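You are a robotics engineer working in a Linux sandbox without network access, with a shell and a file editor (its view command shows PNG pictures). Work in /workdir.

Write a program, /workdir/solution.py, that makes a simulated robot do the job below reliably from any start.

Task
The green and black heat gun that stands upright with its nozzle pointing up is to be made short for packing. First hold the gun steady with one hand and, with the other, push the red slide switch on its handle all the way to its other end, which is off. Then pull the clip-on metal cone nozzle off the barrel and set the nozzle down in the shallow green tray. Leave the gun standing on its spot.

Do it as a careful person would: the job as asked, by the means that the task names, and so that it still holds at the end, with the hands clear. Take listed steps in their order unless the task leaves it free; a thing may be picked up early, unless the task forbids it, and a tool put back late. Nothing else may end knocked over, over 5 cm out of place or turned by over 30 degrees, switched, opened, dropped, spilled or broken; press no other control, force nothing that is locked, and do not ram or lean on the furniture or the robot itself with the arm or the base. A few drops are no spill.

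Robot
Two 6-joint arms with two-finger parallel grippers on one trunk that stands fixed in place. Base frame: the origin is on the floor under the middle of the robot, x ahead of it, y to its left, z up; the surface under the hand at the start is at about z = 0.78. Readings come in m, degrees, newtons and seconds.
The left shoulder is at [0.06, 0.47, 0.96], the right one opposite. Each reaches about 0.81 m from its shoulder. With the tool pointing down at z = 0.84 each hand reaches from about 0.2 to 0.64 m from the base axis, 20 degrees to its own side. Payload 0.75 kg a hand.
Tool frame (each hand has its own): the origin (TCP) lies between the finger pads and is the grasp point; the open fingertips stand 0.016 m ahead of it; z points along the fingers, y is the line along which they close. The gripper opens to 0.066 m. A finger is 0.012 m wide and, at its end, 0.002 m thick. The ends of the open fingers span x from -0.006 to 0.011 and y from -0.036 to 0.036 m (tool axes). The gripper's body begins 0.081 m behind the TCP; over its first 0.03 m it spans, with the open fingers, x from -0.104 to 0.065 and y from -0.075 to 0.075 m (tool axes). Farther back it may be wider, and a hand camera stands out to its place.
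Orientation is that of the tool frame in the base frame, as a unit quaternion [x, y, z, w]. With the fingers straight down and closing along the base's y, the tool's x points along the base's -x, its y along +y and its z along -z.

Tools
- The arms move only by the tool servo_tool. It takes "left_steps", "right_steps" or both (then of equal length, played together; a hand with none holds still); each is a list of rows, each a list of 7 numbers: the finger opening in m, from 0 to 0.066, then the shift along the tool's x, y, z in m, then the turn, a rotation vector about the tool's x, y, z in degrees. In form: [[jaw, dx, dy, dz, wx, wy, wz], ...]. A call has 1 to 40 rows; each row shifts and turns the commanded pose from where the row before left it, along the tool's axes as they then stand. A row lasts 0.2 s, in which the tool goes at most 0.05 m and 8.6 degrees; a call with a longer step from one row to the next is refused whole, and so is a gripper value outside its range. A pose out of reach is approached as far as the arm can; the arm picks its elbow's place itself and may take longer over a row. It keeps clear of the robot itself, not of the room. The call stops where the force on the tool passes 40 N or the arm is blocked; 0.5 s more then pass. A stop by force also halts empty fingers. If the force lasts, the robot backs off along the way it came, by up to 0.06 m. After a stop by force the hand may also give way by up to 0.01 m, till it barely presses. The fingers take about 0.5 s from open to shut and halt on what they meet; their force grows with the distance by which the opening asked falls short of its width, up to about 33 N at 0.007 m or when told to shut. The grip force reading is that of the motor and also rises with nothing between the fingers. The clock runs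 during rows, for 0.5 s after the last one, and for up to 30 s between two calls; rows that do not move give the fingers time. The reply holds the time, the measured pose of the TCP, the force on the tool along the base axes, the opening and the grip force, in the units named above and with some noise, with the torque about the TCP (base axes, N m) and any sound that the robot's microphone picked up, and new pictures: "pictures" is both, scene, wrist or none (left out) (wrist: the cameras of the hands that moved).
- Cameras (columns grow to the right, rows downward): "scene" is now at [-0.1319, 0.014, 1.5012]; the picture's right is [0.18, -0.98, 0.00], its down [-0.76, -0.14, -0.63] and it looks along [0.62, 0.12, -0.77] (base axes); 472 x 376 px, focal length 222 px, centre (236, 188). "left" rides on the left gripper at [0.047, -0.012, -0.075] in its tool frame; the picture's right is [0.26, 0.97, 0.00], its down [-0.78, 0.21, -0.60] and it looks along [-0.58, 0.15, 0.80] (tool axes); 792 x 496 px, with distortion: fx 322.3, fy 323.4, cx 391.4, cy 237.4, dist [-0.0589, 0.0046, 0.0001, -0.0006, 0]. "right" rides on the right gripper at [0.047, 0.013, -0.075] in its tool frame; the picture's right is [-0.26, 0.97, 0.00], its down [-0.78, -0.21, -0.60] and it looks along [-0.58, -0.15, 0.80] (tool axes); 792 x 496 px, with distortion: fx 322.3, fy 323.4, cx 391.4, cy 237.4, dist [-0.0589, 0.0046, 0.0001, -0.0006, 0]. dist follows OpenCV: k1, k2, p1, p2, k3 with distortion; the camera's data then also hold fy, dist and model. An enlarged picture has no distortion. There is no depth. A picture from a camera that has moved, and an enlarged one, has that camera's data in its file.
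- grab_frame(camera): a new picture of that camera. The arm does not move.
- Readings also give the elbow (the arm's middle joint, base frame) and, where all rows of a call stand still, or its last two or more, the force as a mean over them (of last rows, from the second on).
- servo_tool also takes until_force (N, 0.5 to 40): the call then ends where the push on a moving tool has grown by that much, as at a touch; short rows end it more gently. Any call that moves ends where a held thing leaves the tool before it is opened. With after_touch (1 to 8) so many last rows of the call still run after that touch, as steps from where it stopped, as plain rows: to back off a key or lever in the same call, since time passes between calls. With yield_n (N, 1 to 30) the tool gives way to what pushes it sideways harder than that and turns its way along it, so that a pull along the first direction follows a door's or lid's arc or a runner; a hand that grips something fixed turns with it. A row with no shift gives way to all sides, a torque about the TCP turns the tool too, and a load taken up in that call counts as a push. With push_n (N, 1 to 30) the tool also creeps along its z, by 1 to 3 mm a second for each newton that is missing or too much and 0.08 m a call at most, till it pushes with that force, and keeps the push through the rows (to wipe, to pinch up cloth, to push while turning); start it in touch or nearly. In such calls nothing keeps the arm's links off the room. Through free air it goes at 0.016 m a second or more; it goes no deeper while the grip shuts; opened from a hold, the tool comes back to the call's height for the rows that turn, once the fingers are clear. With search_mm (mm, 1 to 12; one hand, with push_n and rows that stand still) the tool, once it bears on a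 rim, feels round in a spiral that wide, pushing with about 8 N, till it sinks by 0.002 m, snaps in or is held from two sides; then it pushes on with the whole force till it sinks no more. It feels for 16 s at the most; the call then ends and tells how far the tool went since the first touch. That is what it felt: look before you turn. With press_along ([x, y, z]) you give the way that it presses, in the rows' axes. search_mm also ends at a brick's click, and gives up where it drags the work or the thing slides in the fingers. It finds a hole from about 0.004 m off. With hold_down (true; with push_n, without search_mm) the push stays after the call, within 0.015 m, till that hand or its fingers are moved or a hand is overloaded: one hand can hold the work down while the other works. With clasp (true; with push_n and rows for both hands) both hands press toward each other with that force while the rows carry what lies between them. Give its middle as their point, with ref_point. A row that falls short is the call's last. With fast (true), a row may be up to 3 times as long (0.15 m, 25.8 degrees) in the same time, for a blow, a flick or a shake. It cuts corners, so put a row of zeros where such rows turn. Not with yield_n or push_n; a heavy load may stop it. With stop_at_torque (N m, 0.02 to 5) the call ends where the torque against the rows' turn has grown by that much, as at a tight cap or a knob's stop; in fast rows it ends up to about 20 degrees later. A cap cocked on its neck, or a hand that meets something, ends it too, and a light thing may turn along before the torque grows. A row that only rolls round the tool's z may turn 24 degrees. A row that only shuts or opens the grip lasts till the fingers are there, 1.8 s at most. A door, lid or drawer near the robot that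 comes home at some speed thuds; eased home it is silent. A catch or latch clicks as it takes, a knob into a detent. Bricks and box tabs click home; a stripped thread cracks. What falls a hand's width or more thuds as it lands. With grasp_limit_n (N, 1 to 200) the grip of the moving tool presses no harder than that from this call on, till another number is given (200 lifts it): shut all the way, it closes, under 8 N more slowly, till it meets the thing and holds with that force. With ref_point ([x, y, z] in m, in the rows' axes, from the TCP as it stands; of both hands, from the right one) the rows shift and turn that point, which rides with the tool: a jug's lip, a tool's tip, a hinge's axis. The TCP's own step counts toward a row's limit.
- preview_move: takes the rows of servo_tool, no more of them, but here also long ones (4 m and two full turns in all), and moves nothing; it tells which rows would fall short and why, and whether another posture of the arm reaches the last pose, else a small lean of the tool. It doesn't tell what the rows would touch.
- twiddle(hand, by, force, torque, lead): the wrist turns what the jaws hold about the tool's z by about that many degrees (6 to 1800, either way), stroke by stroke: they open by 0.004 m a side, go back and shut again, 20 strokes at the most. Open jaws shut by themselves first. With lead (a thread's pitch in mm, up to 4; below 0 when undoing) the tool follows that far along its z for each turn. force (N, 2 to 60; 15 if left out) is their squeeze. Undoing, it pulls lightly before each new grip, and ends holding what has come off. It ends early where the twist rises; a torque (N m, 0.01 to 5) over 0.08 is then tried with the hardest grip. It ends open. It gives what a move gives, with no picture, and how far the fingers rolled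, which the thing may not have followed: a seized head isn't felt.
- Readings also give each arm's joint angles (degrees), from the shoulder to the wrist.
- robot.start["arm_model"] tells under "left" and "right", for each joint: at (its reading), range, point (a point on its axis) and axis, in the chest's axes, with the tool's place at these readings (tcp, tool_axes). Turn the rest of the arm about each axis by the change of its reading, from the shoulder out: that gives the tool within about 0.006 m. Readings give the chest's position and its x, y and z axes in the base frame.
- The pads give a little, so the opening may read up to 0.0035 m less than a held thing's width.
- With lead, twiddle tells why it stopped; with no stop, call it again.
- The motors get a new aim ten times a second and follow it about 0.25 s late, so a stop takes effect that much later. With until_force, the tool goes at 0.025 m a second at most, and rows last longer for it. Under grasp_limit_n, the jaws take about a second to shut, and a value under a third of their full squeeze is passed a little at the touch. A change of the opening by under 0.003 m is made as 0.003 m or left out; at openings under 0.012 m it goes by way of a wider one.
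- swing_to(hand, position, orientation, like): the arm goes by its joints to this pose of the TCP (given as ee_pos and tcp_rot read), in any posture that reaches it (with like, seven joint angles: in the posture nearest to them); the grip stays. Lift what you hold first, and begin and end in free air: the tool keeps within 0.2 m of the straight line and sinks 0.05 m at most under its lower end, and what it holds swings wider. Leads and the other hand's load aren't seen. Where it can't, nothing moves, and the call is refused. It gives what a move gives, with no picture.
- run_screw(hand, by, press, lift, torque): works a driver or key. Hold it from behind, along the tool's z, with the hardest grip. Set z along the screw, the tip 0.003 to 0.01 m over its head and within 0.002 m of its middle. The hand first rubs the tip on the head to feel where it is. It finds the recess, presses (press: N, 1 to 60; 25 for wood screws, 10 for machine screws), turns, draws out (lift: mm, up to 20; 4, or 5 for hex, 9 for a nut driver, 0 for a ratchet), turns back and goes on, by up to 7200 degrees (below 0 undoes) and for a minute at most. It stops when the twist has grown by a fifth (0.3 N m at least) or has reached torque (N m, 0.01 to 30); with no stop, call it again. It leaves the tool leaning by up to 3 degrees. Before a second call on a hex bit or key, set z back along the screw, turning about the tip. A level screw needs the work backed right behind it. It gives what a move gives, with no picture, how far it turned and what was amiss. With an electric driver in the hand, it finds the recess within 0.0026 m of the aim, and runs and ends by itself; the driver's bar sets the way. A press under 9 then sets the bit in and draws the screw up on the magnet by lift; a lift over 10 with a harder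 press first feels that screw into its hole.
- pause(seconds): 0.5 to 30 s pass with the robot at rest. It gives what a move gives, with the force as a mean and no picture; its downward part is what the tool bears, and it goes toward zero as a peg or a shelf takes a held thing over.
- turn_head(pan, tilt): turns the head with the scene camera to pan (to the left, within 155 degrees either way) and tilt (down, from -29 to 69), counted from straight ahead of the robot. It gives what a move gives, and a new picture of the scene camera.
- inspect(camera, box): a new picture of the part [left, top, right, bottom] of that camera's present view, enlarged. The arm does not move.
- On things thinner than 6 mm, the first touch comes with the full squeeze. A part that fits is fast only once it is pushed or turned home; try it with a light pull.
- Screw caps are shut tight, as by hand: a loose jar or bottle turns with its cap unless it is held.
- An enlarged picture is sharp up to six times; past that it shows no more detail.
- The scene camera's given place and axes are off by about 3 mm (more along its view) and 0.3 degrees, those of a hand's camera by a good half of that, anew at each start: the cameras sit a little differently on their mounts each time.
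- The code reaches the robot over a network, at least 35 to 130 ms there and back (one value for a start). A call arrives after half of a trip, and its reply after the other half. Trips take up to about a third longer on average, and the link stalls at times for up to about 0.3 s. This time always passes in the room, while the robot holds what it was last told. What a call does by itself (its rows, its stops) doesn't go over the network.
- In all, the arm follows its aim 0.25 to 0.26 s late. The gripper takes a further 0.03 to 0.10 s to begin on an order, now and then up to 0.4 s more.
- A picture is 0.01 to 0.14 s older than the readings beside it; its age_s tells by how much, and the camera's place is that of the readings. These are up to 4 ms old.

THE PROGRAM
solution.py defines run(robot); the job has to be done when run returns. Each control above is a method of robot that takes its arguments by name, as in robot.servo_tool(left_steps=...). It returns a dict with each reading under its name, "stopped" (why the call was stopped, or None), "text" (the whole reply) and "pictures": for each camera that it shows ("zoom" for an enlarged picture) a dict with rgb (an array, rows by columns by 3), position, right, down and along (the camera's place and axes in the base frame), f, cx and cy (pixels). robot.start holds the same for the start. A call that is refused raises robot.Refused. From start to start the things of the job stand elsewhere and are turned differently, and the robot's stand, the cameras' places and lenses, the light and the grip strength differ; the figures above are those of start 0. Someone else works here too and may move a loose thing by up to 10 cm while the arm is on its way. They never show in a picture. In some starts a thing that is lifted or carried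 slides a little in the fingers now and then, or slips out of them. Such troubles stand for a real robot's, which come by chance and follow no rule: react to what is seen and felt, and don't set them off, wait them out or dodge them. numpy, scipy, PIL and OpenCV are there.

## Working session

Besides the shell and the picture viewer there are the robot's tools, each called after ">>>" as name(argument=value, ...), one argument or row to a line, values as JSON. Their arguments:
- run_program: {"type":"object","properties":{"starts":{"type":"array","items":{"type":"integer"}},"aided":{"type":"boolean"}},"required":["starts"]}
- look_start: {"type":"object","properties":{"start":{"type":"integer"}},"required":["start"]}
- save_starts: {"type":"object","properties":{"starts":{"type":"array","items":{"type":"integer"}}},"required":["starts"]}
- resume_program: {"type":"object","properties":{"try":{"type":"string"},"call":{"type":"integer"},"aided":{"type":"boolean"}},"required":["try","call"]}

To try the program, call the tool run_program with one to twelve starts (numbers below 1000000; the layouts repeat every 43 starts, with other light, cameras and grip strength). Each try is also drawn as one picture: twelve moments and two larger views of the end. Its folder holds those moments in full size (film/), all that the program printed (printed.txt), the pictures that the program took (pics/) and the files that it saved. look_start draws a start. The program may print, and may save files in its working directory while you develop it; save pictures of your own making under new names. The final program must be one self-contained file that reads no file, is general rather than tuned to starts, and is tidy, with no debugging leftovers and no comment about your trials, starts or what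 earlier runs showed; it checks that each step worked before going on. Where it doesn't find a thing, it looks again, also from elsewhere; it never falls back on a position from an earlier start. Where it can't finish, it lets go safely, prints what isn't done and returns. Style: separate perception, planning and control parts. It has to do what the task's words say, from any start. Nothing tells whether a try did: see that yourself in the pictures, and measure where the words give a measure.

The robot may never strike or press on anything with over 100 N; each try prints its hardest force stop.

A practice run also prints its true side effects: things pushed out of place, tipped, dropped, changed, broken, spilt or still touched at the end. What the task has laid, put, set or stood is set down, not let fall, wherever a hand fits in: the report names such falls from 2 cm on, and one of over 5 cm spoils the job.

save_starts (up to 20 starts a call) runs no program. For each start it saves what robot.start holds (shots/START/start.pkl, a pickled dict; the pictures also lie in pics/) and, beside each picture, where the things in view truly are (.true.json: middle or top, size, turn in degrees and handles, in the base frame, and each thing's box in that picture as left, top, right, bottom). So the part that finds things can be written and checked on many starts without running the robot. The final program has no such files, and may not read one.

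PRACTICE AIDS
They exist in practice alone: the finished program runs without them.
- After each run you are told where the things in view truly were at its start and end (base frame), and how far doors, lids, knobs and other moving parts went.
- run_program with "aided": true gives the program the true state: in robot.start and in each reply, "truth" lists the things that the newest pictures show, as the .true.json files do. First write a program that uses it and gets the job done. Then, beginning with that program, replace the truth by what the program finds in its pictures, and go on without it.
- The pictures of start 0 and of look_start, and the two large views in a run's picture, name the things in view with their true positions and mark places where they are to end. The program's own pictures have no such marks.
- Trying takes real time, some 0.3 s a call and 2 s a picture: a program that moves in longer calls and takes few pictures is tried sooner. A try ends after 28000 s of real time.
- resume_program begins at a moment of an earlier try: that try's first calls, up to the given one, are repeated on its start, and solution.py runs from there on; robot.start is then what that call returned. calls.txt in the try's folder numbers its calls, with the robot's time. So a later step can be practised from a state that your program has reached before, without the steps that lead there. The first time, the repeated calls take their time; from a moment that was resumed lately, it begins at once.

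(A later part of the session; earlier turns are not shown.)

```bash
cd /workdir; cat parts/50_arm.py
```

```text
# ----------------------------------------------------------------------------------------------
# Control
# ----------------------------------------------------------------------------------------------

class Arm:
    """Moves one arm. Friction lets each soft joint rest anywhere in a band round its aim, so the
    aims sent lead the wanted path by the edge of that band, and by the give under a wanted force."""
    STIFFNESS = np.degrees([2.8, 3.7, 6.5, 0.28, 2.3, 0.28])

    def __init__(self, robot, name):
        self.robot, self.name = robot, name
        self.kin = Kinematics(robot.start['arm_model'][name], np.array(robot.start['chest position']))
        self.read(robot.start)
        self.jaw = OPEN
        self.aim, self.bias = self.T.copy(), np.zeros(6)

    def read(self, reply):
        self.reply = reply
        self.T = pose(reply[self.name + '_ee_pos'], Rotation.from_quat(reply[self.name + '_tcp_rot']).as_matrix())
        self.q = self.kin.from_reading(reply[self.name + '_joint angles'])
        self.width = reply[self.name + '_grip_width']

    def balls(self):
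        return np.vstack(arm_balls(self.kin, self.q, self.width))

    def joints(self, T, like=None):
        q = self.kin.nearest(T, self.q if like is None else like)
        if q is None:
            raise Trouble(f'the {self.name} arm cannot reach a pose')
        return q

    def band(self, q):
        """Reading minus aim for each joint while it turns forward and while it turns back."""
        T, _, wrist = self.kin.forward(q)
        near, far = (np.linalg.norm((p - self.kin.shoulder)[:2]) for p in (wrist, T[:3, 3]))
        forward = np.radians([-0.16, 1.3 * (near - 0.27), 0.02, -0.2, -0.03, -0.2])
        back = np.radians([0.16, 2.8 * near + 1.8 * far, 0.82, 0.2, 0.38, 0.2])
        return forward + self.bias, back + self.bias

    def lag(self):
        here, aimed = self.kin.nearest(self.T, self.q), self.kin.nearest(self.aim, self.q)
        return np.mean(self.band(self.q), axis=0) if here is None or aimed is None else here - aimed

    def learn_bias(self):
        lag = self.lag()
        self.bias = np.clip(self.bias + lag - np.clip(lag, *self.band(self.q)), -np.radians(3), np.radians(3))

    def give(self, q, force):
        """How far the aims must lead the joints for the tool to exert a force."""
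        return np.asarray(force) @ self.kin.jacobian(q) / self.STIFFNESS

    def force_along(self, way):
        """The force, per newton along a way, whose sudden release lets the tool spring straight along it."""
        force = np.linalg.solve(self.kin.jacobian(self.q) @ self.give(self.q, np.eye(3)).T, way)
        return force / (force @ way)

    def aims_along(self, poses, force=(0, 0, 0)):
        """Aims that carry the tool through these poses against a load."""
        q, lag, aims = self.joints(self.T), self.lag(), []
        give = self.give(q, force)
        for T in poses:
            target = self.joints(T, q)
            forward, back = self.band(target)
            turning = np.clip((target - q) / np.radians(0.05), -1, 1)
            edge = np.where(turning > 0, forward, back)
            lag = np.clip(lag + np.abs(turning) * (edge - lag), forward, back)
            if not aims:
                aims.append(self.kin.forward(q - lag + give)[0])
            q = target
            aims.append(self.kin.forward(q - lag + give)[0])
        return aims

    def rows(self, aims):
        """Rows of servo_tool that lead through these aims."""
        rows = []
        for goal in aims:
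            for T in line(self.aim, goal, 0.045, 8.0):
                step = inv(self.aim) @ T
                rows.append([self.jaw, *step[:3, 3].tolist(), *np.degrees(rotvec(step[:3, :3])).tolist()])
                self.aim = T
        return rows

    def send(self, aims):
        """Runs through the aims and tells whether no call was stopped."""
        for first in range(0, len(aims), 18):
            self.read(self.robot.servo_tool(**{self.name + '_steps': self.rows(aims[first:first + 18])}))
            if self.reply['stopped']:
                self.aim, self.bias = self.T.copy(), np.zeros(6)
                return False
        return True

    def move(self, T, step=0.015):
        """Goes in a straight line through free air."""
        if not self.send(self.aims_along(line(self.T, T, step, 5.0))):
            raise Trouble(f'the {self.name} arm was stopped: {self.reply["stopped"]}')
        self.learn_bias()

    def miss(self, T):
        return np.linalg.norm(self.T[:3, 3] - T[:3, 3])

    def settle(self, T, tolerance, step=0.01):
        """Goes to a pose and corrects until the reading is close to it."""
        for _ in range(4):
            self.move(T, step)
            if self.miss(T) < tolerance:
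                break

    def lower_to_touch(self, most):
        """Goes down in short steps until the tool no longer follows. Tells whether it touched."""
        start, stalls = self.T, 0
        while stalls < 3 and start[2, 3] - self.T[2, 3] < most:
            height = self.T[2, 3]
            self.move(shifted(start, (height - start[2, 3] - 0.004) * UP))
            stalls = stalls + 1 if height - self.T[2, 3] < 0.0013 else 0
        self.bias = np.zeros(6)
        return stalls == 3

    def press(self, force, at=None, rows=2):
        """Keeps the tool at a pose, by default where it is, exerting a force."""
        q = self.joints(self.T if at is None else at)
        return self.send([self.kin.forward(q - np.mean(self.band(q), axis=0) + self.give(q, force))[0]] * rows)

    def swing(self, q, halvings=4):
        """Goes to a posture by the joints, in shorter pieces if the robot finds no way."""
        self.bias = np.zeros(6)
        aim = q - np.mean(self.band(q), axis=0)
        T = self.kin.forward(aim)[0]
        try:
            self.read(self.robot.swing_to(hand=self.name, position=T[:3, 3].tolist(), like=self.kin.to_reading(aim),
                                          orientation=Rotation.from_matrix(T[:3, :3]).as_quat().tolist()))
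        except self.robot.Refused:
            if not halvings:
                raise
            self.swing((self.q + q) / 2, halvings - 1)
            self.swing(q, halvings - 1)
            return
        self.aim = self.T.copy() if self.reply['stopped'] else T
        if self.reply['stopped']:
            raise Trouble(f'the {self.name} arm was stopped: {self.reply["stopped"]}')

    def grip(self, opening):
        if opening != self.jaw:
            self.jaw = opening
            self.send([self.aim] * 3)
```

```bash
cd /workdir; head -c 29000 parts/60_job.py
```

```text
class Job:
    """The steps of the task, each checked and tried again from a fresh look if it fails."""
    ATTEMPTS = 5
    HOLD_DOWN = 16.0

    def __init__(self, robot):
        self.robot = robot
        self.arms = {name: Arm(robot, name) for name in ('left', 'right')}
        self.kins = {name: arm.kin for name, arm in self.arms.items()}
        self.world = self.scene = None
        self.holder = self.held_gun = None
        self.carrier = self.carried = None
        self.exits = {}
        self.spot = None
        self.slid = 0.0
        self.nozzle_on = self.seated = True

    # Looking

    def gun_shape(self, switch=True):
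        return gun_shape(self.slid if switch else None, self.seated)

    def masked(self, picture):
        view = View(picture)
        for arm in self.arms.values():
            view.add_cover(arm.balls() + [0, 0, 0, 0.012])
        return view

    def look(self):
        self.scene = self.masked(self.robot.grab_frame(camera='scene')['pictures']['scene'])
        return self.scene

    def zoom(self, point, radius):
        """An enlarged scene picture of what lies within a radius of a point."""
        size = self.scene.size
        half = self.scene.focal[0] * radius / np.linalg.norm(point - self.scene.T[:3, 3]) * size / size[1]
        middle = np.clip(self.scene.pixels(point), half, size - half)
        box = np.r_[middle - half, middle + half].astype(int).tolist()
        return self.masked(self.robot.inspect(camera='scene', box=box)['pictures']['zoom'])

    def see_gun(self, place, widest):
        return fit_gun(self.zoom(apply(place, 0.12 * UP), 0.21), self.gun_shape(), place, widest)

    def survey(self):
        """Finds the bench, the gun, the tray and what else stands there."""
        for pan, tilt in ((-4, 52), (-25, 48), (20, 48), (0, 38)):
            view = self.scene = self.masked(self.robot.turn_head(pan=pan, tilt=tilt)['pictures']['scene'])
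            bench = Bench(view)
            fits = (self.see_gun(pose(point), 180) for point in gun_candidates(view, bench)) if bench.found else ()
            gun = next((fit.place for fit in fits if fit.good()), None)
            if gun is not None:
                view.hide(gun_solid(gun).corners(0.006))
                tray = find_tray(view)
                if tray is not None:
                    self.world = World(bench, gun, tray, find_clutter(view, bench))
                    return
        raise Trouble('the standing gun and the tray were not found')

    def find_nozzle(self):
        """The pose of the nozzle where it rests in the tray or on the bench, or None."""
        bench, tray = self.world.bench, self.world.tray
        strip = [np.array([(bench.near + bench.far) / 2, y, BENCH]) for y in np.arange(-0.6, 0.8, 0.32)]
        for middle in [tray[:3, 3]] + sorted(strip, key=lambda point: abs(point[1] - self.world.gun[1, 3])):
            view = self.zoom(middle, 0.17)
            view.hide(gun_solid(self.world.gun).corners())
            for point in nozzle_candidates(view, bench):
                fit = fit_loose_nozzle(self.zoom(point, 0.1), point, BENCH + TRAY_FLOOR * self.in_tray(point))
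                if fit.good():
                    return fit.place
        return None

    def in_tray(self, point):
        return bool(np.all(np.abs(apply(inv(self.world.tray), point)[:2]) < TRAY_HALF - 0.01))

    def hand_view(self, arm, gun=None):
        """A picture of a hand's camera with the robot masked. The gun's pose as this arm has it
        tells best where the other hand is while that one holds the gun."""
        view = View(self.robot.grab_frame(camera=arm.name)['pictures'][arm.name])
        view.hide(finger_pieces(arm.width, 0.001), arm.T)
        other = self.arms[OTHER[arm.name]]
        change = gun @ inv(other.T @ self.held_gun) if other is self.holder and gun is not None else np.eye(4)
        view.add_cover(placed(change, other.balls() + [0, 0, 0, 0.004]))
        return view

    def track(self, arm, view, shape, prior, first=False):
        """A thing's pose in the frame of this arm's readings, which is some millimetres and degrees off."""
        pivot = arm.T[:3, 3]
        fits = [] if first else [refine_pose(view, shape, prior, pivot, [0.02] * 3 + [0.004] * 3)]
        if first or fits[0].share < 0.42:
            fits.append(search_pose(view, shape, prior, pivot, [0.05] * 3 + [0.012] * 3, 75 if first else 30))
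        fit = max(fits, key=lambda fit: fit.share)
        if not fit.good():
            raise Trouble(f'the {arm.name} camera does not show the work where it should be')
        return fit.place

    # Moving

    def travel(self, arm, posture):
        other = self.arms[OTHER[arm.name]].balls()
        for q in plan_route(arm.kin, arm.q, posture, arm.width, self.world, other):
            arm.swing(q)

    def approach(self, arm, stance, shape, place, short=(0, 0, 0)):
        """Brings a hand to its grip on a thing, or short of it, guided by its camera.
        Returns the thing's pose as this arm has it."""
        grip = shifted(stance.grip, short)
        self.travel(arm, stance.postures[-1])
        arm.grip(stance.opening)
        self.exits[arm.name] = [backed(place @ grip, STANDOFF)]
        for back, tolerance in ((STANDOFF, 0.004), (0.06, 0.003), (0.035, 0.0015), (0.018, 0.0015), (0, 0.001), (0, 0.001), (0, 0.001)):
            arm.settle(backed(place @ grip, back), tolerance)
            view = self.hand_view(arm, place)
            place = self.track(arm, view, shape, place, back == STANDOFF)
            self.exits[arm.name] = [backed(place @ grip, STANDOFF)]
            if arm.miss(place @ grip) < 0.0015:
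                break
        if arm.miss(place @ grip) > 0.005:
            raise Trouble(f'the {arm.name} hand does not get to its grip')
        return place

    def withdraw(self, arm):
        """Takes a hand back out of close work."""
        for T in self.exits.pop(arm.name, []):
            arm.move(T, 0.01)

    def let_go(self, arm):
        if arm.name in self.exits:
            arm.press(0 * UP)
            if arm.width > 0.004:
                arm.grip(OPEN)
            self.withdraw(arm)
        if arm is self.holder:
            self.holder = None

    def park(self, arm):
        if np.abs(arm.q - PARK).max() > np.radians(5):
            if self.world is None:
                arm.swing(PARK)
            else:
                self.travel(arm, PARK)

    def clear_hands(self):
        """Lets go of everything but a nozzle that is being carried, and parks both arms."""
        arms = sorted(self.arms.values(), key=lambda arm: arm is self.holder)
        if self.carrier and self.carrier.width < 0.006:
            self.carrier = None
        for arm in arms:
            if arm is self.carrier:
                self.withdraw(arm)
            else:
                self.let_go(arm)
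            self.park(arm)

    # Holding and moving the gun

    def grasp_gun(self, name, stance, push):
        arm = self.arms[name]
        gun = self.approach(arm, stance, self.gun_shape(), self.world.gun)
        arm.grip(0.0)
        if abs(arm.width - BARREL_WIDTH) > 0.006:
            raise Trouble('the barrel is not between the fingers')
        self.held_gun = inv(arm.T) @ self.track(arm, self.hand_view(arm), self.gun_shape(), gun)
        self.holder = arm
        arm.press(-push * UP)
        self.exits[name] = [backed(arm.T, STANDOFF)]
        self.update_gun(self.world.gun)

    def update_gun(self, expected):
        fit = self.see_gun(expected, 15)
        self.world.gun = fit.place if fit.good() else expected

    def shift_gun(self, place):
        """Lifts the gun just clear of the bench and stands it at another place."""
        cost, name, stance = plan_shift(self.kins, self.world, place)
        if cost == np.inf:
            raise Trouble('the gun cannot be moved')
        self.grasp_gun(name, stance, 0)
        if self.spot is None:
            self.spot = self.world.gun
        arm, lift = self.holder, 0.014 * UP
        start, goal = arm.T, place @ inv(self.world.gun) @ arm.T
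        try:
            arm.settle(shifted(start, lift), 0.003, 0.004)
            for T in line(start, goal, 0.035, 10):
                arm.settle(shifted(T, lift), 0.006, 0.006)
        finally:
            arm.lower_to_touch(0.04)
            self.exits[name] = [backed(arm.T, STANDOFF)]
        self.clear_hands()
        self.survey()

    def steady_gun(self, tasks):
        """Holds the gun down so that the other hand, which is returned, can do the first task."""
        if self.holder and self.plan_work(tasks[0])[0] < 4:
            return self.arms[OTHER[self.holder.name]]
        self.clear_hands()
        cost, name, stance = plan_hold(self.kins, self.world, tasks)
        if cost > 10:
            nearer_cost, place = plan_nearer(self.kins, self.world, tasks)
            if nearer_cost < cost - 2:
                self.shift_gun(place)
                cost, name, stance = plan_hold(self.kins, self.world, tasks)
        if cost == np.inf:
            raise Trouble('the gun is out of reach of one arm')
        self.grasp_gun(name, stance, self.HOLD_DOWN)
        return self.arms[OTHER[name]]

    def plan_work(self, task):
        kin = self.kins[OTHER[self.holder.name]]
        cost, stance = best_beside(task(kin, self.world), self.holder.balls())
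        return cost + (carry_cost(kin, self.world) if task is nozzle_pulls else 0), stance

    def begin_work(self, tasks):
        arm = self.steady_gun(tasks)
        cost, stance = self.plan_work(tasks[0])
        if cost == np.inf:
            raise Trouble('there is no room for the second hand')
        return arm, stance

    # The switch

    def switch_off(self):
        arm, stance = self.begin_work([switch_pushes, nozzle_pulls])
        gun = self.approach(arm, stance, self.gun_shape(), self.world.gun, (self.slid - 0.005) * SLIDE)
        for limit in (18, 26, 34):
            gun, stalled = self.push(arm, stance.grip, gun, limit)
            arm.settle(shifted(arm.T, -0.006 * gun[:3, :3] @ SLIDE), 0.003)
            arm.move(backed(gun @ stance.grip, STANDOFF), 0.01)
            view = self.hand_view(arm, gun)
            gun = self.track(arm, view, self.gun_shape(False), gun)
            slid = switch_position(view, gun)
            self.slid = float(np.clip(stalled if slid is None else slid, 0, SWITCH_TRAVEL))
            if self.slid > SWITCH_TRAVEL - 0.004:
                self.slid = SWITCH_TRAVEL
                del self.exits[arm.name]
                return
            for back in (0.04, 0.015, 0):
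                arm.settle(backed(gun @ shifted(stance.grip, (self.slid - 0.005) * SLIDE), back), 0.001)
                gun = self.track(arm, self.hand_view(arm, gun), self.gun_shape(False), gun)
        raise Trouble('the switch does not go to its end')

    def push(self, arm, grip, gun, limit):
        """Pushes the switch, harder each time that it stalls, until it stays at its end.
        Returns the gun's pose and how far the fingertips got along the slide."""
        def progress():
            return (apply(inv(gun) @ arm.T, FINGER_TIP) - apply(grip, FINGER_TIP)) @ SLIDE

        first, force, got, at_end = gun, 0.0, progress(), 0
        way = 0.75 * arm.force_along(gun[:3, :3] @ SLIDE) - 0.25 * gun[:3, 0]
        while force <= limit and at_end < 2:
            goal = gun @ shifted(grip, (got + 0.004) * SLIDE)
            free = arm.send(arm.aims_along([goal] * 2, force * way))
            gun = self.track(arm, self.hand_view(arm, gun), self.gun_shape(False), gun)
            before, got = got, progress()
            if not free or got > SWITCH_TRAVEL + 0.006 or np.linalg.norm((gun - first) @ [*SWITCH_ON, 1]) > 0.015:
                break
            if got - before < 0.0012:
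                force += 2.0
                at_end += got > SWITCH_TRAVEL - 0.003
        return gun, got

    # The nozzle

    def pull_nozzle(self):
        """Pulls the nozzle off and takes it clear of the gun."""
        arm, stance = self.begin_work([nozzle_pulls])
        gun = self.approach(arm, stance, SEATED_NOZZLE, self.world.gun)
        arm.grip(0.0)
        self.seated = False
        if abs(arm.width - COLLAR_WIDTH) > 0.004:
            raise Trouble("the nozzle's collar is not between the fingers")
        start, popped = arm.T, False
        for force in np.arange(10, 37, 2):
            if force > self.HOLD_DOWN + 6:
                self.holder.press(-(force - 6) * UP)
            free = arm.press(force * UP, start, 4)
            popped = popped or 'pop' in str(arm.reply.get('heard'))
            if popped or not free or arm.T[2, 3] - start[2, 3] > 0.015:
                break
        risen = arm.T[2, 3] - start[2, 3] > 0.015
        arm.press(0 * UP)
        self.holder.press(-self.HOLD_DOWN * UP)
        self.exits[arm.name] = [backed(arm.T, STANDOFF)]
        if popped or (risen and abs(arm.width - COLLAR_WIDTH) < 0.004):
            self.nozzle_on = False
        if self.nozzle_on or arm.width < 0.006:
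            self.let_go(arm)
            return
        self.carrier, self.carried = arm, inv(start) @ gun @ NOZZLE_SEAT
        up = shifted(start, max(PULL_LIFT - 0.01, arm.T[2, 3] - start[2, 3]) * UP)
        self.exits[arm.name] = [up, shifted(up, -STANDOFF * unit(up[:3, 2] * [1, 1, 0]))]
        self.withdraw(arm)

    def pick_nozzle(self, nozzle):
        """Takes up a nozzle that has dropped."""
        cost, arm, stance = min(((s.cost + carry_cost(arm.kin, self.world), arm, s) for arm in self.arms.values()
                                 for s in nozzle_picks(arm.kin, self.world, nozzle)),
                                key=lambda option: option[0], default=(np.inf, None, None))
        if cost == np.inf:
            raise Trouble('the dropped nozzle is out of reach')
        nozzle = self.approach(arm, stance, NOZZLE, nozzle)
        arm.grip(0.0)
        if arm.width < 0.02:
            raise Trouble('the dropped nozzle is not between the fingers')
        self.carrier, self.carried = arm, inv(arm.T) @ nozzle
        self.exits[arm.name] = [shifted(arm.T, HOVER * UP)]
        self.withdraw(arm)

    def plan_laying(self):
        arm = self.carrier
        return best_beside(nozzle_layings(arm.kin, self.world, self.carried), self.arms[OTHER[arm.name]].balls())

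    def lay_nozzle(self):
        arm = self.carrier
        cost, stance = self.plan_laying()
        if self.holder and cost > 3:
            other = self.holder
            self.let_go(other)
            self.park(other)
            cost, stance = self.plan_laying()
        if cost == np.inf:
            raise Trouble('the tray is out of reach')
        self.travel(arm, stance.postures[-1])
        view = self.look()
        view.hide(gun_solid(self.world.gun).corners(0.01))
        if tray_has_moved(view, self.world.tray):
            raise Trouble('the tray has been moved')
        down = self.world.tray @ stance.grip
        self.exits[arm.name] = [shifted(down, HOVER * UP)]
        arm.settle(shifted(down, 0.04 * UP), 0.004)
        if not arm.lower_to_touch(0.075):
            raise Trouble("the tray's floor was not felt")
        self.carrier = None
        arm.press(0 * UP)
        arm.grip(OPEN)
        self.withdraw(arm)

    def nozzle_to_tray(self):
        for _ in range(2 * self.ATTEMPTS):
            if self.carrier:
                self.lay_nozzle()
                self.clear_hands()
                self.survey()
            elif self.nozzle_on:
                self.pull_nozzle()
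            else:
                self.clear_hands()
                nozzle = self.find_nozzle()
                if nozzle is None:
                    raise Trouble('the nozzle is not in sight')
                if self.in_tray(apply(nozzle, 0.025 * UP)):
                    return
                self.pick_nozzle(nozzle)
        raise Trouble('the nozzle keeps slipping')

    def return_gun(self):
        """Stands the gun back on its spot if it had to be moved."""
        for _ in range(3):
            if self.spot is None or np.abs((self.world.gun - self.spot) @ [[0, 0.1], [0, 0], [0, 0], [1, 1]]).max() < 0.012:
                return
            self.shift_gun(self.spot)
        raise Trouble('the gun does not come to rest on its spot')

    # The whole task

    def attempt(self, step):
        """Runs a step until it succeeds. Returns the last trouble if it never does."""
        trouble = None
        for _ in range(self.ATTEMPTS):
            try:
                if trouble or self.world is None:
                    self.clear_hands()
                    self.survey()
                step()
                return None
            except (Trouble, self.robot.Refused) as error:
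                trouble = error
        return trouble

    def finish(self):
        if self.carrier:
            self.lay_nozzle()
        self.clear_hands()


def run(robot):
    job = Job(robot)
    trouble = job.attempt(job.switch_off)
    if trouble:
        print(f'Not done: the switch is not off and the nozzle was left on ({trouble}).')
    else:
        trouble = job.attempt(job.nozzle_to_tray)
        if trouble:
            print(f'Not done: the nozzle is not in the tray ({trouble}).')
    for step, undone in ((job.finish, 'the hands are not parked'), (job.return_gun, 'the gun is not on its spot')):
        trouble = job.attempt(step)
        if trouble:
            print(f'Not done: {undone} ({trouble}).')
```

```bash
cd /workdir; tail -c +29001 parts/60_job.py; cat exp/dbg.py; cat dev.sh build.sh lg.sh
```

```text
# ---- development logging only ----
import pickle, traceback, time as _time
from PIL import Image
np.set_printoptions(precision=4, suppress=True, linewidth=200)
LOG=open('log.txt','w'); ST={'n':0,'truth':{}, 'clock':0,'views':[]}
def log(*a): print('%5.1f'%ST['clock'],*a,file=LOG,flush=True)
def tstr():
    tr=ST['truth']; g=tr.get('standing heat gun',{}); n=tr.get('clip-on cone nozzle',{})
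    return f"g{g.get('centre')} y{g.get('yaw')} t{g.get('tilt')} sw{tr.get('standing heat gun switch',{}).get('now')} n{n.get('centre')} t{n.get('tilt')}" if tr else ''
class Spy:
    def __init__(s,r): s.r=r; s.start=r.start; s.Refused=r.Refused; s.n=0
    def __getattr__(s,k):
        f=getattr(s.r,k)
        def g(**kw):
            try: r=f(**kw)
            except s.Refused as e: k!='swing_to' and log('REFUSED',k,e); raise
            s.n+=1; ST['clock']=r.get('clock',ST['clock']); ST['call']=s.n
            for th in r.get('truth',[]): ST['truth'][th['name']+('T' if 'top' in th else '')]=th
            if r.get('stopped') or r.get('heard'): log('  !',s.n,k,r.get('stopped'),r.get('heard'))
            odd=[l for l in r['text'].split('\n') if 'short' in l or 'out of reach' in l]
            if odd: log('  ?',s.n,k,odd)
            return r
        return g
def overlay(view,shape,place,txt,k=1):
    im=(255*(np.clip(view.rgb,0,255)/255.)**0.7).astype(np.uint8); im[view.cover<9]=im[view.cover<9]*[1,0.75,0.75]
    if shape is not None:
        for u in view.pixels(apply(place,shape.outline(view,place,3)[0])): cv2.circle(im,(int(round(u[0])),int(round(u[1]))),0 if k==1 else 1,(255,255,0),-1)
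    ST['n']+=1; cv2.putText(im,f"{ST['n']} {txt}",(4,22),0,0.7,(0,255,255),2); Image.fromarray(im).save(f"ov{ST['n']:03d}.jpg",quality=88); return ST['n']
def wrap(cls,name,after=None,before=None):
    f=getattr(cls,name)
    def g(self,*a,**k):
        if before: before(self,*a,**k)
        r=f(self,*a,**k)
        if after: after(self,r,*a,**k)
        return r
    setattr(cls,name,g)
def desc(s,frame):
    R=(frame@s.grip)[:3,:3]; az=heading(R[:,2]); p=np.arcsin(-R[2,2]); R0=tool_axes(az,p,0); roll=np.arctan2(R[:,0]@R0[:,1],R[:,0]@R0[:,0])
    return '%.1f(az%.0f p%.0f r%.0f) q%s'%(s.cost,np.degrees(az),np.degrees(p),np.degrees(roll),np.round(np.degrees(s.postures[0])).astype(int))
FITS=[]
_rp,_sp=refine_pose,search_pose
def refine_pose(*a,**k):
    f=_rp(*a,**k); FITS.append(f); return f
_track=Job.track
def track(self,arm,view,shape,prior,first=False):
    FITS.clear()
    try: p=_track(self,arm,view,shape,prior,first); f=[f for f in FITS if f.place is p][0]
    except Trouble as e: err=e; p=None; f=max(FITS,key=lambda f:f.share,default=Fit(prior,0,0))
    d=f.place@inv(prior); n=overlay(view,shape,f.place,'%s %.2f %d'%(arm.name,f.share,f.support))
    ST['views'].append(dict(n=n,call=ST['call'],T=view.T,hand=arm.T,width=arm.width,prior=prior,place=f.place,first=first,name=arm.name,slid=self.slid,on=self.nozzle_on,noz=shape is NOZZLE))
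    log('  ov',n,arm.name[0],'%.2f'%f.share,f.support,len(FITS),np.round(1000*(apply(d,arm.T[:3,3])-arm.T[:3,3]),1),np.round(np.degrees(rotvec(d[:3,:3])),1),'F',np.round(arm.reply[arm.name+'_contact_force']),tstr() if ST.get('pushing') else '')
    if p is None: raise err
    return p
Job.track=track
_fg=fit_gun
def fit_gun(view,shape,place,widest):
    f=_fg(view,shape,place,widest); n=overlay(view,shape,f.place,'scene %.2f %d'%(f.share,f.support))
    log('  scene ov',n,'%.2f'%f.share,f.support,f.place[:2,3],'yaw %.1f'%(np.degrees(heading(f.place[:,0]))+90),tstr()); return f
_fl=fit_loose_nozzle
def fit_loose_nozzle(view,point,floor):
    f=_fl(view,point,floor); n=overlay(view,NOZZLE,f.place,'nozzle %.2f %d'%(f.share,f.support))
    log('  nozzle ov',n,'%.2f'%f.share,f.support,apply(f.place,0.03*UP),f.place[:3,2],tstr()); return f
_sw=switch_position
def switch_position(view,gun):
    s=_sw(view,gun); log('  switch seen',s,tstr()); return s
for nm in ('survey','clear_hands','shift_gun','switch_off','pull_nozzle','pick_nozzle','lay_nozzle','find_nozzle'):
    wrap(Job,nm,before=lambda s,*a,nm=nm:log(nm,'call',ST.get('call')))
wrap(Job,'approach',before=lambda s,arm,st,sh,pl,*a:log('approach',arm.name,desc(st,pl)),after=lambda s,r,arm,st,*a:log('  arrived call',ST['call'],tstr()))
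wrap(Job,'push',before=lambda s,*a:ST.update(pushing=1),after=lambda s,r,*a:(ST.update(pushing=0),log('  pushed %.4f'%r[1])))
wrap(Job,'plan_laying',after=lambda s,r:log('  laying %.1f'%r[0],desc(r[1],s.world.tray) if r[1] else ''))
wrap(Arm,'grip',after=lambda s,r,o:log('  grip',s.name,o,s.width,s.reply[s.name+'_grip_force'],tstr()))
wrap(Arm,'press',after=lambda s,r,f,*a:log('  press',s.name,np.round(f),'z %.4f'%s.T[2,3],np.round(s.reply.get(s.name+'_mean force',s.reply[s.name+'_contact_force'])),s.width,tstr()))
wrap(Arm,'swing',after=lambda s,r,q,h=4:h==4 and log('  swing',s.name,np.round(np.degrees(q)).astype(int),'off',np.round(np.degrees(s.q-q),1)))
wrap(Arm,'lower_to_touch',after=lambda s,r,m:log('  touched',r,s.T[:3,3],s.width,tstr()))
_aa=Arm.aims_along
def aims_along(self,poses,force=(0,0,0)):
    if np.any(force): log('  force %.0f'%np.linalg.norm(force))
    return _aa(self,poses,force)
Arm.aims_along=aims_along
_ti=Trouble.__init__
def tinit(self,*a): _ti(self,*a); log('TROUBLE',*a,tstr()); print('trouble:',*a)
Trouble.__init__=tinit
_run=run
def run(robot):
    t0=_time.process_time()
    try: _run(Spy(robot))
    finally: log('end cpu %.0f'%(_time.process_time()-t0),tstr()); pickle.dump(ST['views'],open('views.pkl','wb'))
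#!/bin/bash
cd /workdir; ./build.sh parts/*.py exp/dbg.py "$@"
#!/bin/bash
# usage: build.sh files... -> solution.py
cd /workdir; cat "$@" > solution.py; python3 -m py_compile solution.py
#!/bin/bash
# compact log: lg.sh run [from [to]]
sed -e 's/\[ */[/g; s/  */ /g; s/\. / /g; s/\.\]/]/g; s/, / /g; s/\([^0-9]\)0\.\([0-9]\)/\1.\2/g' runs/$1/log.txt | grep -v ' swing ' | awk -v a=${2:-0} -v b=${3:-9999} '{t=$1+0} t>=a && t<=b' | cut -c1-${W:-170}
```

```bash
cd /workdir; ./lg.sh 024_start14 | grep -v 'ov [0-9]* [lr] .[4-9].*F \[[^]]*\] *$' | head -150
```

```text
 .0 clear_hands call None
 2.4 survey call 2
 3.5 scene ov 1 .65 148 [.268 -.1338] yaw 42.5 g[.308 -.183 .906] y43.0 t0 sw.016 n[.264 -.135 1.046] t0
 3.5 switch_off call 4
 3.5 clear_hands call 4
 3.5 approach left .1(az-56 p12 r-0) q[77 34 93 43 -31 -34]
 12.0 grip left .066 .0659 .0 g[.308 -.183 .906] y43.0 t0 sw.016 n[.264 -.135 1.046] t0
 31.2 arrived call 30 g[.308 -.182 .906] y43.0 t0 sw.016 n[.264 -.135 1.046] t0
 32.7 grip left .0 .0594 32.9 g[.306 -.184 .906] y43.0 t0 sw.016 n[.261 -.137 1.047] t0
 33.9 press left [-0 -0 -16] z .9498 [2 -0 16] .0594 g[.307 -.183 .906] y43.0 t0 sw.016 n[.262 -.135 1.047] t0
 33.9 scene ov 9 .73 111 [.2674 -.1349] yaw 43.2 g[.307 -.183 .906] y43.0 t0 sw.016 n[.262 -.135 1.047] t0
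 33.9 approach right .0(az148 p55 r-160) q[31 23 101 32 76 69]
 38.3 grip right .0 .0 26.0 g[.307 -.183 .906] y44.0 t0 sw.016 n[.262 -.135 1.047] t0
 53.6 arrived call 55 g[.307 -.183 .906] y44.0 t0 sw.016 n[.262 -.135 1.047] t0
 55.0 ov 16 r .44 59 4 [6 -2.9 1.8] [.8 3.1 0 ] F [14 6 -5] g[.307 -.183 .906] y44.0 t0 sw.016 n[.262 -.135 1.046] t0
 56.4 ov 17 r .43 57 1 [-.2 -.3 -.2] [.1 0 -.1] F [-12 -8 -1] g[.307 -.183 .906] y44.0 t0 sw.0151 n[.262 -.135 1.046] t0
 57.7 ov 18 r .43 60 1 [0 .3 .1] [.2 -.1 .1] F [4 0 3] g[.307 -.183 .906] y44.0 t0 sw.0104 n[.262 -.135 1.046] t0
 59.0 ! 62 servo_tool None click
 59.0 ov 19 r .38 53 4 [-1.3 1.8 1.5] [-1.5 -.5 -.8] F [16 5 -5] g[.307 -.183 .906] y44.0 t0 sw.0079 n[.262 -.135 1.046] t0
 59.0 force 2
 60.4 ov 20 r .35 53 4 [-6.2 3.6 1.2] [-1 -5.2 2.2] F [14 6 -5] g[.307 -.183 .906] y44.0 t0 sw.0023 n[.262 -.135 1.046] t0
 60.4 force 5
 61.8 ! 66 servo_tool None click
 61.8 ov 21 r .35 51 4 [-1.3 1.2 -.3] [.2 -1.8 1.1] F [19 6 -6] g[.307 -.183 .906] y44.0 t0 sw-.0 n[.262 -.135 1.046] t0
 61.8 force 7
 63.2 ov 22 r .36 52 4 [.2 .1 .3] [-.1 .4 -.2] F [23 1 -8] g[.307 -.182 .906] y44.0 t0 sw-.0 n[.262 -.135 1.046] t0
 63.2 force 10
 64.6 ov 23 r .37 54 4 [-.4 0 .3] [-.1 0 -.1] F [11 -8 -17] g[.306 -.182 .906] y43.0 t0 sw-.0 n[.261 -.135 1.046] t0
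 64.6 force 12
 66.0 ov 24 r .41 58 4 [-.5 .3 .3] [-.1 .1 0 ] F [12 -11 -17] g[.305 -.182 .906] y43.0 t0 sw-.0 n[.261 -.135 1.046] t0
 66.0 force 15
 67.3 ov 25 r .38 54 4 [-1.9 -.8 .5] [.1 -.1 .2] F [14 -12 -19] g[.303 -.183 .906] y43.0 t0 sw-.0 n[.259 -.135 1.046] t0
 67.3 force 17
 68.7 ov 26 r .33 46 4 [-1 .6 .3] [-.1 0 -.1] F [30 -6 -14] g[.302 -.182 .906] y44.0 t0 sw-.0 n[.257 -.135 1.046] t0
 68.7 force 19
 70.1 ov 27 r .38 55 4 [-2.1 -0 -.7] [-0 -.2 .2] F [9 -21 -23] g[.301 -.182 .906] y44.0 t0 sw-.0 n[.256 -.135 1.046] t0
 70.1 force 22
 71.5 ov 28 r .42 61 4 [-4.1 .3 -.2] [-.1 -.5 .6] F [34 -12 -14] g[.297 -.182 .906] y44.0 t0 sw-.0 n[.252 -.136 1.046] t0
 71.5 pushed .0097
 75.5 switch seen .0085 g[.297 -.182 .906] y44.0 t0 sw.0 n[.252 -.136 1.047] t0
 90.5 ov 33 r .36 50 4 [1 -.6 -1.2] [.7 .4 .1] F [4 1 -7] g[.297 -.183 .906] y44.0 t0 sw.0 n[.252 -.136 1.046] t0
 91.9 ov 34 r .38 53 4 [.6 0 .8] [-.1 .2 .1] F [12 6 -3] g[.297 -.183 .906] y44.0 t0 sw-.0 n[.252 -.136 1.046] t0
 93.3 ov 35 r .37 51 4 [.1 .3 .5] [-.1 .1 -0 ] F [7 2 -6] g[.297 -.183 .906] y44.0 t0 sw-.0 n[.252 -.136 1.046] t0
 93.3 force 2
 94.7 ov 36 r .38 53 4 [-.4 -.4 -1 ] [.2 -.1 -.3] F [-8 -12 -5] g[.297 -.183 .906] y44.0 t0 sw-.0 n[.252 -.136 1.046] t0
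 94.7 force 5
 96.1 ov 37 r .39 55 4 [-.4 .4 .2] [-.1 -.1 .2] F [13 -3 2] g[.297 -.183 .906] y44.0 t0 sw-.0 n[.252 -.136 1.046] t0
 96.1 force 7
 97.5 ov 38 r .41 59 4 [-.3 -.1 .4] [0 -0 0] F [3 -10 -13] g[.297 -.183 .906] y44.0 t0 sw-.0 n[.252 -.136 1.046] t0
 97.5 force 10
 98.8 ov 39 r .39 55 4 [-0 .1 -.2] [-0 -0 0] F [16 -5 -12] g[.297 -.183 .906] y44.0 t0 sw-.0 n[.252 -.136 1.046] t0
 98.8 force 12
100.2 ov 40 r .40 56 4 [.1 -.1 -.2] [.1 .1 -0 ] F [11 -10 -18] g[.297 -.183 .906] y44.0 t0 sw-.0 n[.252 -.136 1.046] t0
100.2 force 14
101.6 ov 41 r .41 57 4 [.1 .1 .1] [-.2 0 0 ] F [18 -7 -18] g[.297 -.183 .906] y44.0 t0 sw-.0 n[.252 -.136 1.046] t0
101.6 force 17
103.1 ov 42 r .34 47 4 [-1.7 -.2 .1] [-.1 -.2 -.1] F [14 -13 -16] g[.296 -.183 .906] y44.0 t0 sw-.0 n[.251 -.136 1.046] t0
103.1 force 19
104.5 ov 43 r .37 52 4 [-.7 -1.8 -.6] [.1 1.5 -.8] F [33 -9 -11] g[.294 -.183 .906] y44.0 t0 sw-.0 n[.249 -.136 1.046] t0
104.5 force 19
105.9 ov 44 r .43 61 1 [-1.7 -.7 -2.2] [.4 .4 -.3] F [7 -22 -9] g[.292 -.184 .906] y44.0 t0 sw-.0 n[.247 -.137 1.046] t0
105.9 force 22
107.2 ov 45 r .40 56 4 [.4 -0 .9] [-.2 .3 -.2] F [17 -20 -4] g[.292 -.184 .906] y44.0 t0 sw-.0 n[.247 -.137 1.046] t0
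107.2 force 24
108.6 ov 46 r .39 56 4 [-.2 -.1 -1.4] [.2 .2 -.1] F [14 -26 -8] g[.292 -.184 .906] y44.0 t0 sw-.0 n[.247 -.137 1.046] t0
108.6 force 27
110.0 ov 47 r .36 51 4 [-1.2 -.3 -.9] [0 .1 .2] F [20 -24 -8] g[.29 -.184 .906] y44.0 t0 sw-.0 n[.245 -.137 1.046] t0
110.0 force 29
111.3 ov 48 r .39 57 4 [-2.7 .9 .8] [-.1 -.6 .7] F [25 -25 -6] g[.288 -.184 .906] y44.0 t0 sw-.0 n[.243 -.137 1.046] t0
111.3 force 31
112.9 ! 132 servo_tool stopped in row 3 (right hand): the force on the tool passed its limit at 40 N (the readings are from after the stop); the commanded pose is now the
112.9 ov 49 r .36 53 4 [-4.2 .2 .7] [-0 -.4 .5] F [-7 -3 -0] g[.285 -.184 .906] y45.0 t0 sw.0 n[.239 -.137 1.046] t0
112.9 pushed .0108
118.8 switch seen .0115 g[.285 -.184 .906] y45.0 t0 sw.0 n[.239 -.137 1.046] t0
127.4 ov 52 r .35 44 4 [1.5 .8 1 ] [.8 .5 .6] F [1 -1 -7] 
133.1 ov 54 r .38 53 4 [.5 -.2 -.7] [.6 .2 .2] F [2 1 -9] g[.285 -.184 .906] y45.0 t0 sw-.0 n[.239 -.137 1.046] t0
134.5 ov 55 r .40 57 4 [.1 -.2 .3] [-0 0 -.1] F [-4 -7 -5] g[.285 -.184 .906] y45.0 t0 sw-.0 n[.239 -.137 1.046] t0
134.5 force 2
135.8 ov 56 r .34 47 4 [-1.1 -.4 -3 ] [.6 -.5 .4] F [13 0 -5] g[.285 -.184 .906] y45.0 t0 sw-.0 n[.239 -.137 1.047] t0
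135.8 force 5
137.3 ov 57 r .36 50 4 [-3.2 -1 -1.4] [.6 -.7 .4] F [19 2 -3] g[.282 -.184 .906] y44.0 t0 sw-.0 n[.237 -.138 1.046] t0
137.3 force 7
138.7 ov 58 r .34 48 4 [-2.1 -.1 -.1] [-.2 0 .2] F [20 -1 -3] g[.28 -.185 .906] y44.0 t0 sw-.0 n[.235 -.138 1.046] t0
138.7 force 10
140.1 ov 59 r .37 52 4 [-1.6 -.7 2.4] [-.6 .8 -1.1] F [11 -9 4] g[.278 -.186 .906] y44.0 t0 sw-.0 n[.233 -.139 1.046] t0
140.1 force 12
141.4 ov 60 r .33 47 4 [-3.6 -.7 1.3] [.8 -.4 .3] F [6 -16 -17] g[.275 -.187 .907] y44.0 t1 sw-.0 n[.231 -.141 1.048] t1
141.4 force 14
142.8 ov 61 r .35 51 4 [-3.3 -1.2 1.4] [-.6 .9 -.9] F [27 -3 -10] g[.271 -.188 .907] y43.0 t1 sw-.0 n[.228 -.142 1.048] t1
142.8 force 17
144.2 ov 62 r .38 55 4 [-2.8 -.4 -.9] [1.3 -.4 .4] F [24 -9 -18] g[.269 -.188 .908] y43.0 t1 sw-.0 n[.227 -.143 1.05] t1
144.2 pushed .0104
148.3 switch seen .0085 g[.283 -.184 .906] y44.0 t0 sw.0 n[.237 -.137 1.046] t0
160.3 TROUBLE the switch does not go to its end g[.283 -.184 .906] y44.0 t0 sw.0 n[.238 -.137 1.046] t0
160.3 clear_hands call 186
161.5 press right [0 0 0] z .8792 [2 1 0] .0 g[.283 -.184 .906] y44.0 t0 sw.0 n[.238 -.137 1.046] t0
167.4 press left [0 0 0] z .9556 [-1 4 -13] .0591 g[.284 -.186 .911] y44.0 t3 sw.0 n[.239 -.146 1.054] t3
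168.8 grip left .066 .0659 .0 g[.281 -.183 .906] y43.0 t0 sw.0003 n[.237 -.136 1.046] t0
176.0 survey call 194
177.0 scene ov 67 .56 104 [.23 -.13] yaw 59.7 g[.282 -.164 .906] y59.0 t0 sw.0003 n[.226 -.131 1.046] t0
177.0 switch_off call 196
177.0 clear_hands call 196
177.0 approach left .1(az-89 p12 r-0) q[68 31 97 -42 -33 32]
184.6 grip left .066 .0659 .0 g[.282 -.164 .906] y59.0 t0 sw.0003 n[.226 -.131 1.046] t0
198.8 arrived call 217 g[.282 -.164 .906] y59.0 t0 sw.0002 n[.226 -.131 1.046] t0
200.4 grip left .0 .0586 33.4 g[.281 -.164 .906] y59.0 t0 sw.0002 n[.226 -.13 1.046] t0
201.6 press left [-0 -0 -16] z .9559 [0 -8 13] .0586 g[.279 -.164 .907] y58.0 t1 sw.0002 n[.223 -.13 1.047] t1
201.6 scene ov 75 .52 78 [.2281 -.1293] yaw 63.0 g[.279 -.164 .907] y58.0 t1 sw.0002 n[.223 -.13 1.047] t1
201.6 approach right .0(az153 p45 r0) q[33 28 98 38 83 -134]
205.0 grip right .0 .0 .1 g[.279 -.164 .907] y58.0 t1 sw.0001 n[.222 -.13 1.047] t1
218.2 arrived call 239 g[.279 -.164 .907] y58.0 t1 sw.0 n[.222 -.13 1.047] t1
219.7 ov 82 r .59 66 1 [.6 -.3 -0 ] [-0 .2 -.1] F [7 4 -6] g[.279 -.164 .907] y58.0 t1 sw.0 n[.222 -.13 1.047] t1
221.0 ov 83 r .53 63 1 [.3 .3 .1] [-0 .1 -0 ] F [8 6 -7] g[.279 -.164 .907] y58.0 t1 sw.0 n[.222 -.13 1.047] t1
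222.3 ov 84 r .57 69 1 [.5 -.2 .4] [.1 0 -.1] F [14 8 -5] g[.279 -.164 .907] y58.0 t1 sw.0 n[.222 -.13 1.047] t1
223.6 ov 85 r .48 63 1 [.6 -0 -.1] [.1 .1 0 ] F [12 6 -7] g[.279 -.164 .907] y58.0 t1 sw-.0 n[.222 -.13 1.047] t1
224.9 ov 86 r .59 80 4 [2.3 -2.3 -1 ] [.2 -.4 -.5] F [16 5 -6] g[.278 -.164 .907] y58.0 t1 sw-.0 n[.221 -.13 1.047] t1
224.9 pushed .0224
230.0 switch seen .014500000000000002 g[.278 -.164 .907] y58.0 t1 sw.0 n[.221 -.13 1.047] t1
230.0 pull_nozzle call 253
230.0 clear_hands call 253
233.7 press left [0 0 0] z .9560 [2 0 1] .0586 g[.279 -.164 .907] y58.0 t1 sw.0 n[.222 -.13 1.047] t1
235.1 grip left .066 .0659 .0 g[.281 -.164 .906] y58.0 t0 sw.0 n[.225 -.13 1.046] t0
243.4 approach right .1(az79 p12 r-0) q[50 -1 152 -37 -53 17]
251.1 grip right .066 .0659 .1 g[.28 -.16 .906] y59.0 t0 sw.0 n[.224 -.127 1.046] t0
260.3 arrived call 276 g[.28 -.16 .906] y59.0 t0 sw.0 n[.224 -.127 1.046] t0
261.9 grip right .0 .0589 33.5 g[.279 -.16 .906] y60.0 t0 sw.0 n[.222 -.127 1.047] t0
263.1 press right [-0 -0 -16] z .9503 [2 4 16] .0589 g[.278 -.159 .907] y60.0 t1 sw.0 n[.22 -.127 1.047] t1
263.1 scene ov 94 .57 76 [.2259 -.1267] yaw 62.1 g[.278 -.159 .907] y60.0 t1 sw.0 n[.22 -.127 1.047] t1
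263.1 approach left .3(az-104 p24 r0) q[63 23 76 65 42 -77]
265.9 grip left .066 .0659 .0 g[.278 -.159 .907] y60.0 t1 sw.0 n[.22 -.127 1.047] t1
280.3 arrived call 298 g[.278 -.159 .907] y61.0 t1 sw.0 n[.219 -.127 1.047] t1
282.4 grip left .0 .0397 33.1 g[.277 -.158 .908] y61.0 t2 sw.0 n[.216 -.127 1.047] t2
283.7 press left [0 0 10] z 1.0325 [1 -2 -7] .0397 g[.276 -.158 .907] y61.0 t1 sw.0 n[.218 -.127 1.048] t1
285.1 press left [0 0 12] z 1.0333 [5 -5 -10] .0397 g[.276 -.159 .907] y61.0 t1 sw.0 n[.218 -.127 1.049] t1
286.5 press left [0 0 14] z 1.0335 [6 -6 -14] .0397 g[.276 -.159 .907] y61.0 t1 sw.0 n[.218 -.127 1.049] t2
287.8 press left [0 0 16] z 1.0342 [3 1 -17] .0397 g[.276 -.159 .907] y61.0 t1 sw.0 n[.219 -.127 1.049] t2
289.2 press left [0 0 18] z 1.0360 [3 2 -18] .0397 g[.276 -.159 .907] y61.0 t1 sw.0 n[.219 -.127 1.05] t2
290.6 ! 305 servo_tool None pop
290.6 press left [0 0 20] z 1.0608 [2 5 -18] .0397 g[.276 -.159 .907] y61.0 t1 sw.0 n[.219 -.129 1.074] t4
291.5 press left [0 0 0] z 1.0671 [4 -6 3] .0397 g[.276 -.159 .907] y61.0 t1 sw.0 n[.216 -.127 1.08] t4
292.5 press right [-0 -0 -16] z .9504 [0 2 8] .0589 g[.275 -.158 .908] y62.0 t1 sw.0 n[.216 -.127 1.08] t4
296.5 lay_nozzle call 309
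296.5 laying 1.1 1.1(az16 p45 r-0) q[58 31 112 -69 47 128]
316.5 touched True [.4004 .1784 .8003] .0397 g[.274 -.158 .908] y62.0 t1 sw.0 n[.4 .171 .815] t4
317.5 press left [0 0 0] z .8008 [0 -1 -1] .0397 g[.275 -.158 .907] y62.0 t1 sw.0 n[.4 .17 .816] t4
318.9 grip left .066 .0656 .1 g[.275 -.158 .907] y62.0 t1 sw.0 n[.398 .175 .814] t0
321.2 clear_hands call 329
324.4 press right [0 0 0] z .9503 [4 0 -3] .0589 g[.275 -.158 .907] y61.0 t1 sw.0 n[.398 .175 .814] t0
325.6 grip right .066 .0659 .0 g[.277 -.158 .906] y61.0 t0 sw.0 n[.398 .175 .814] t0
333.9 survey call 336
```

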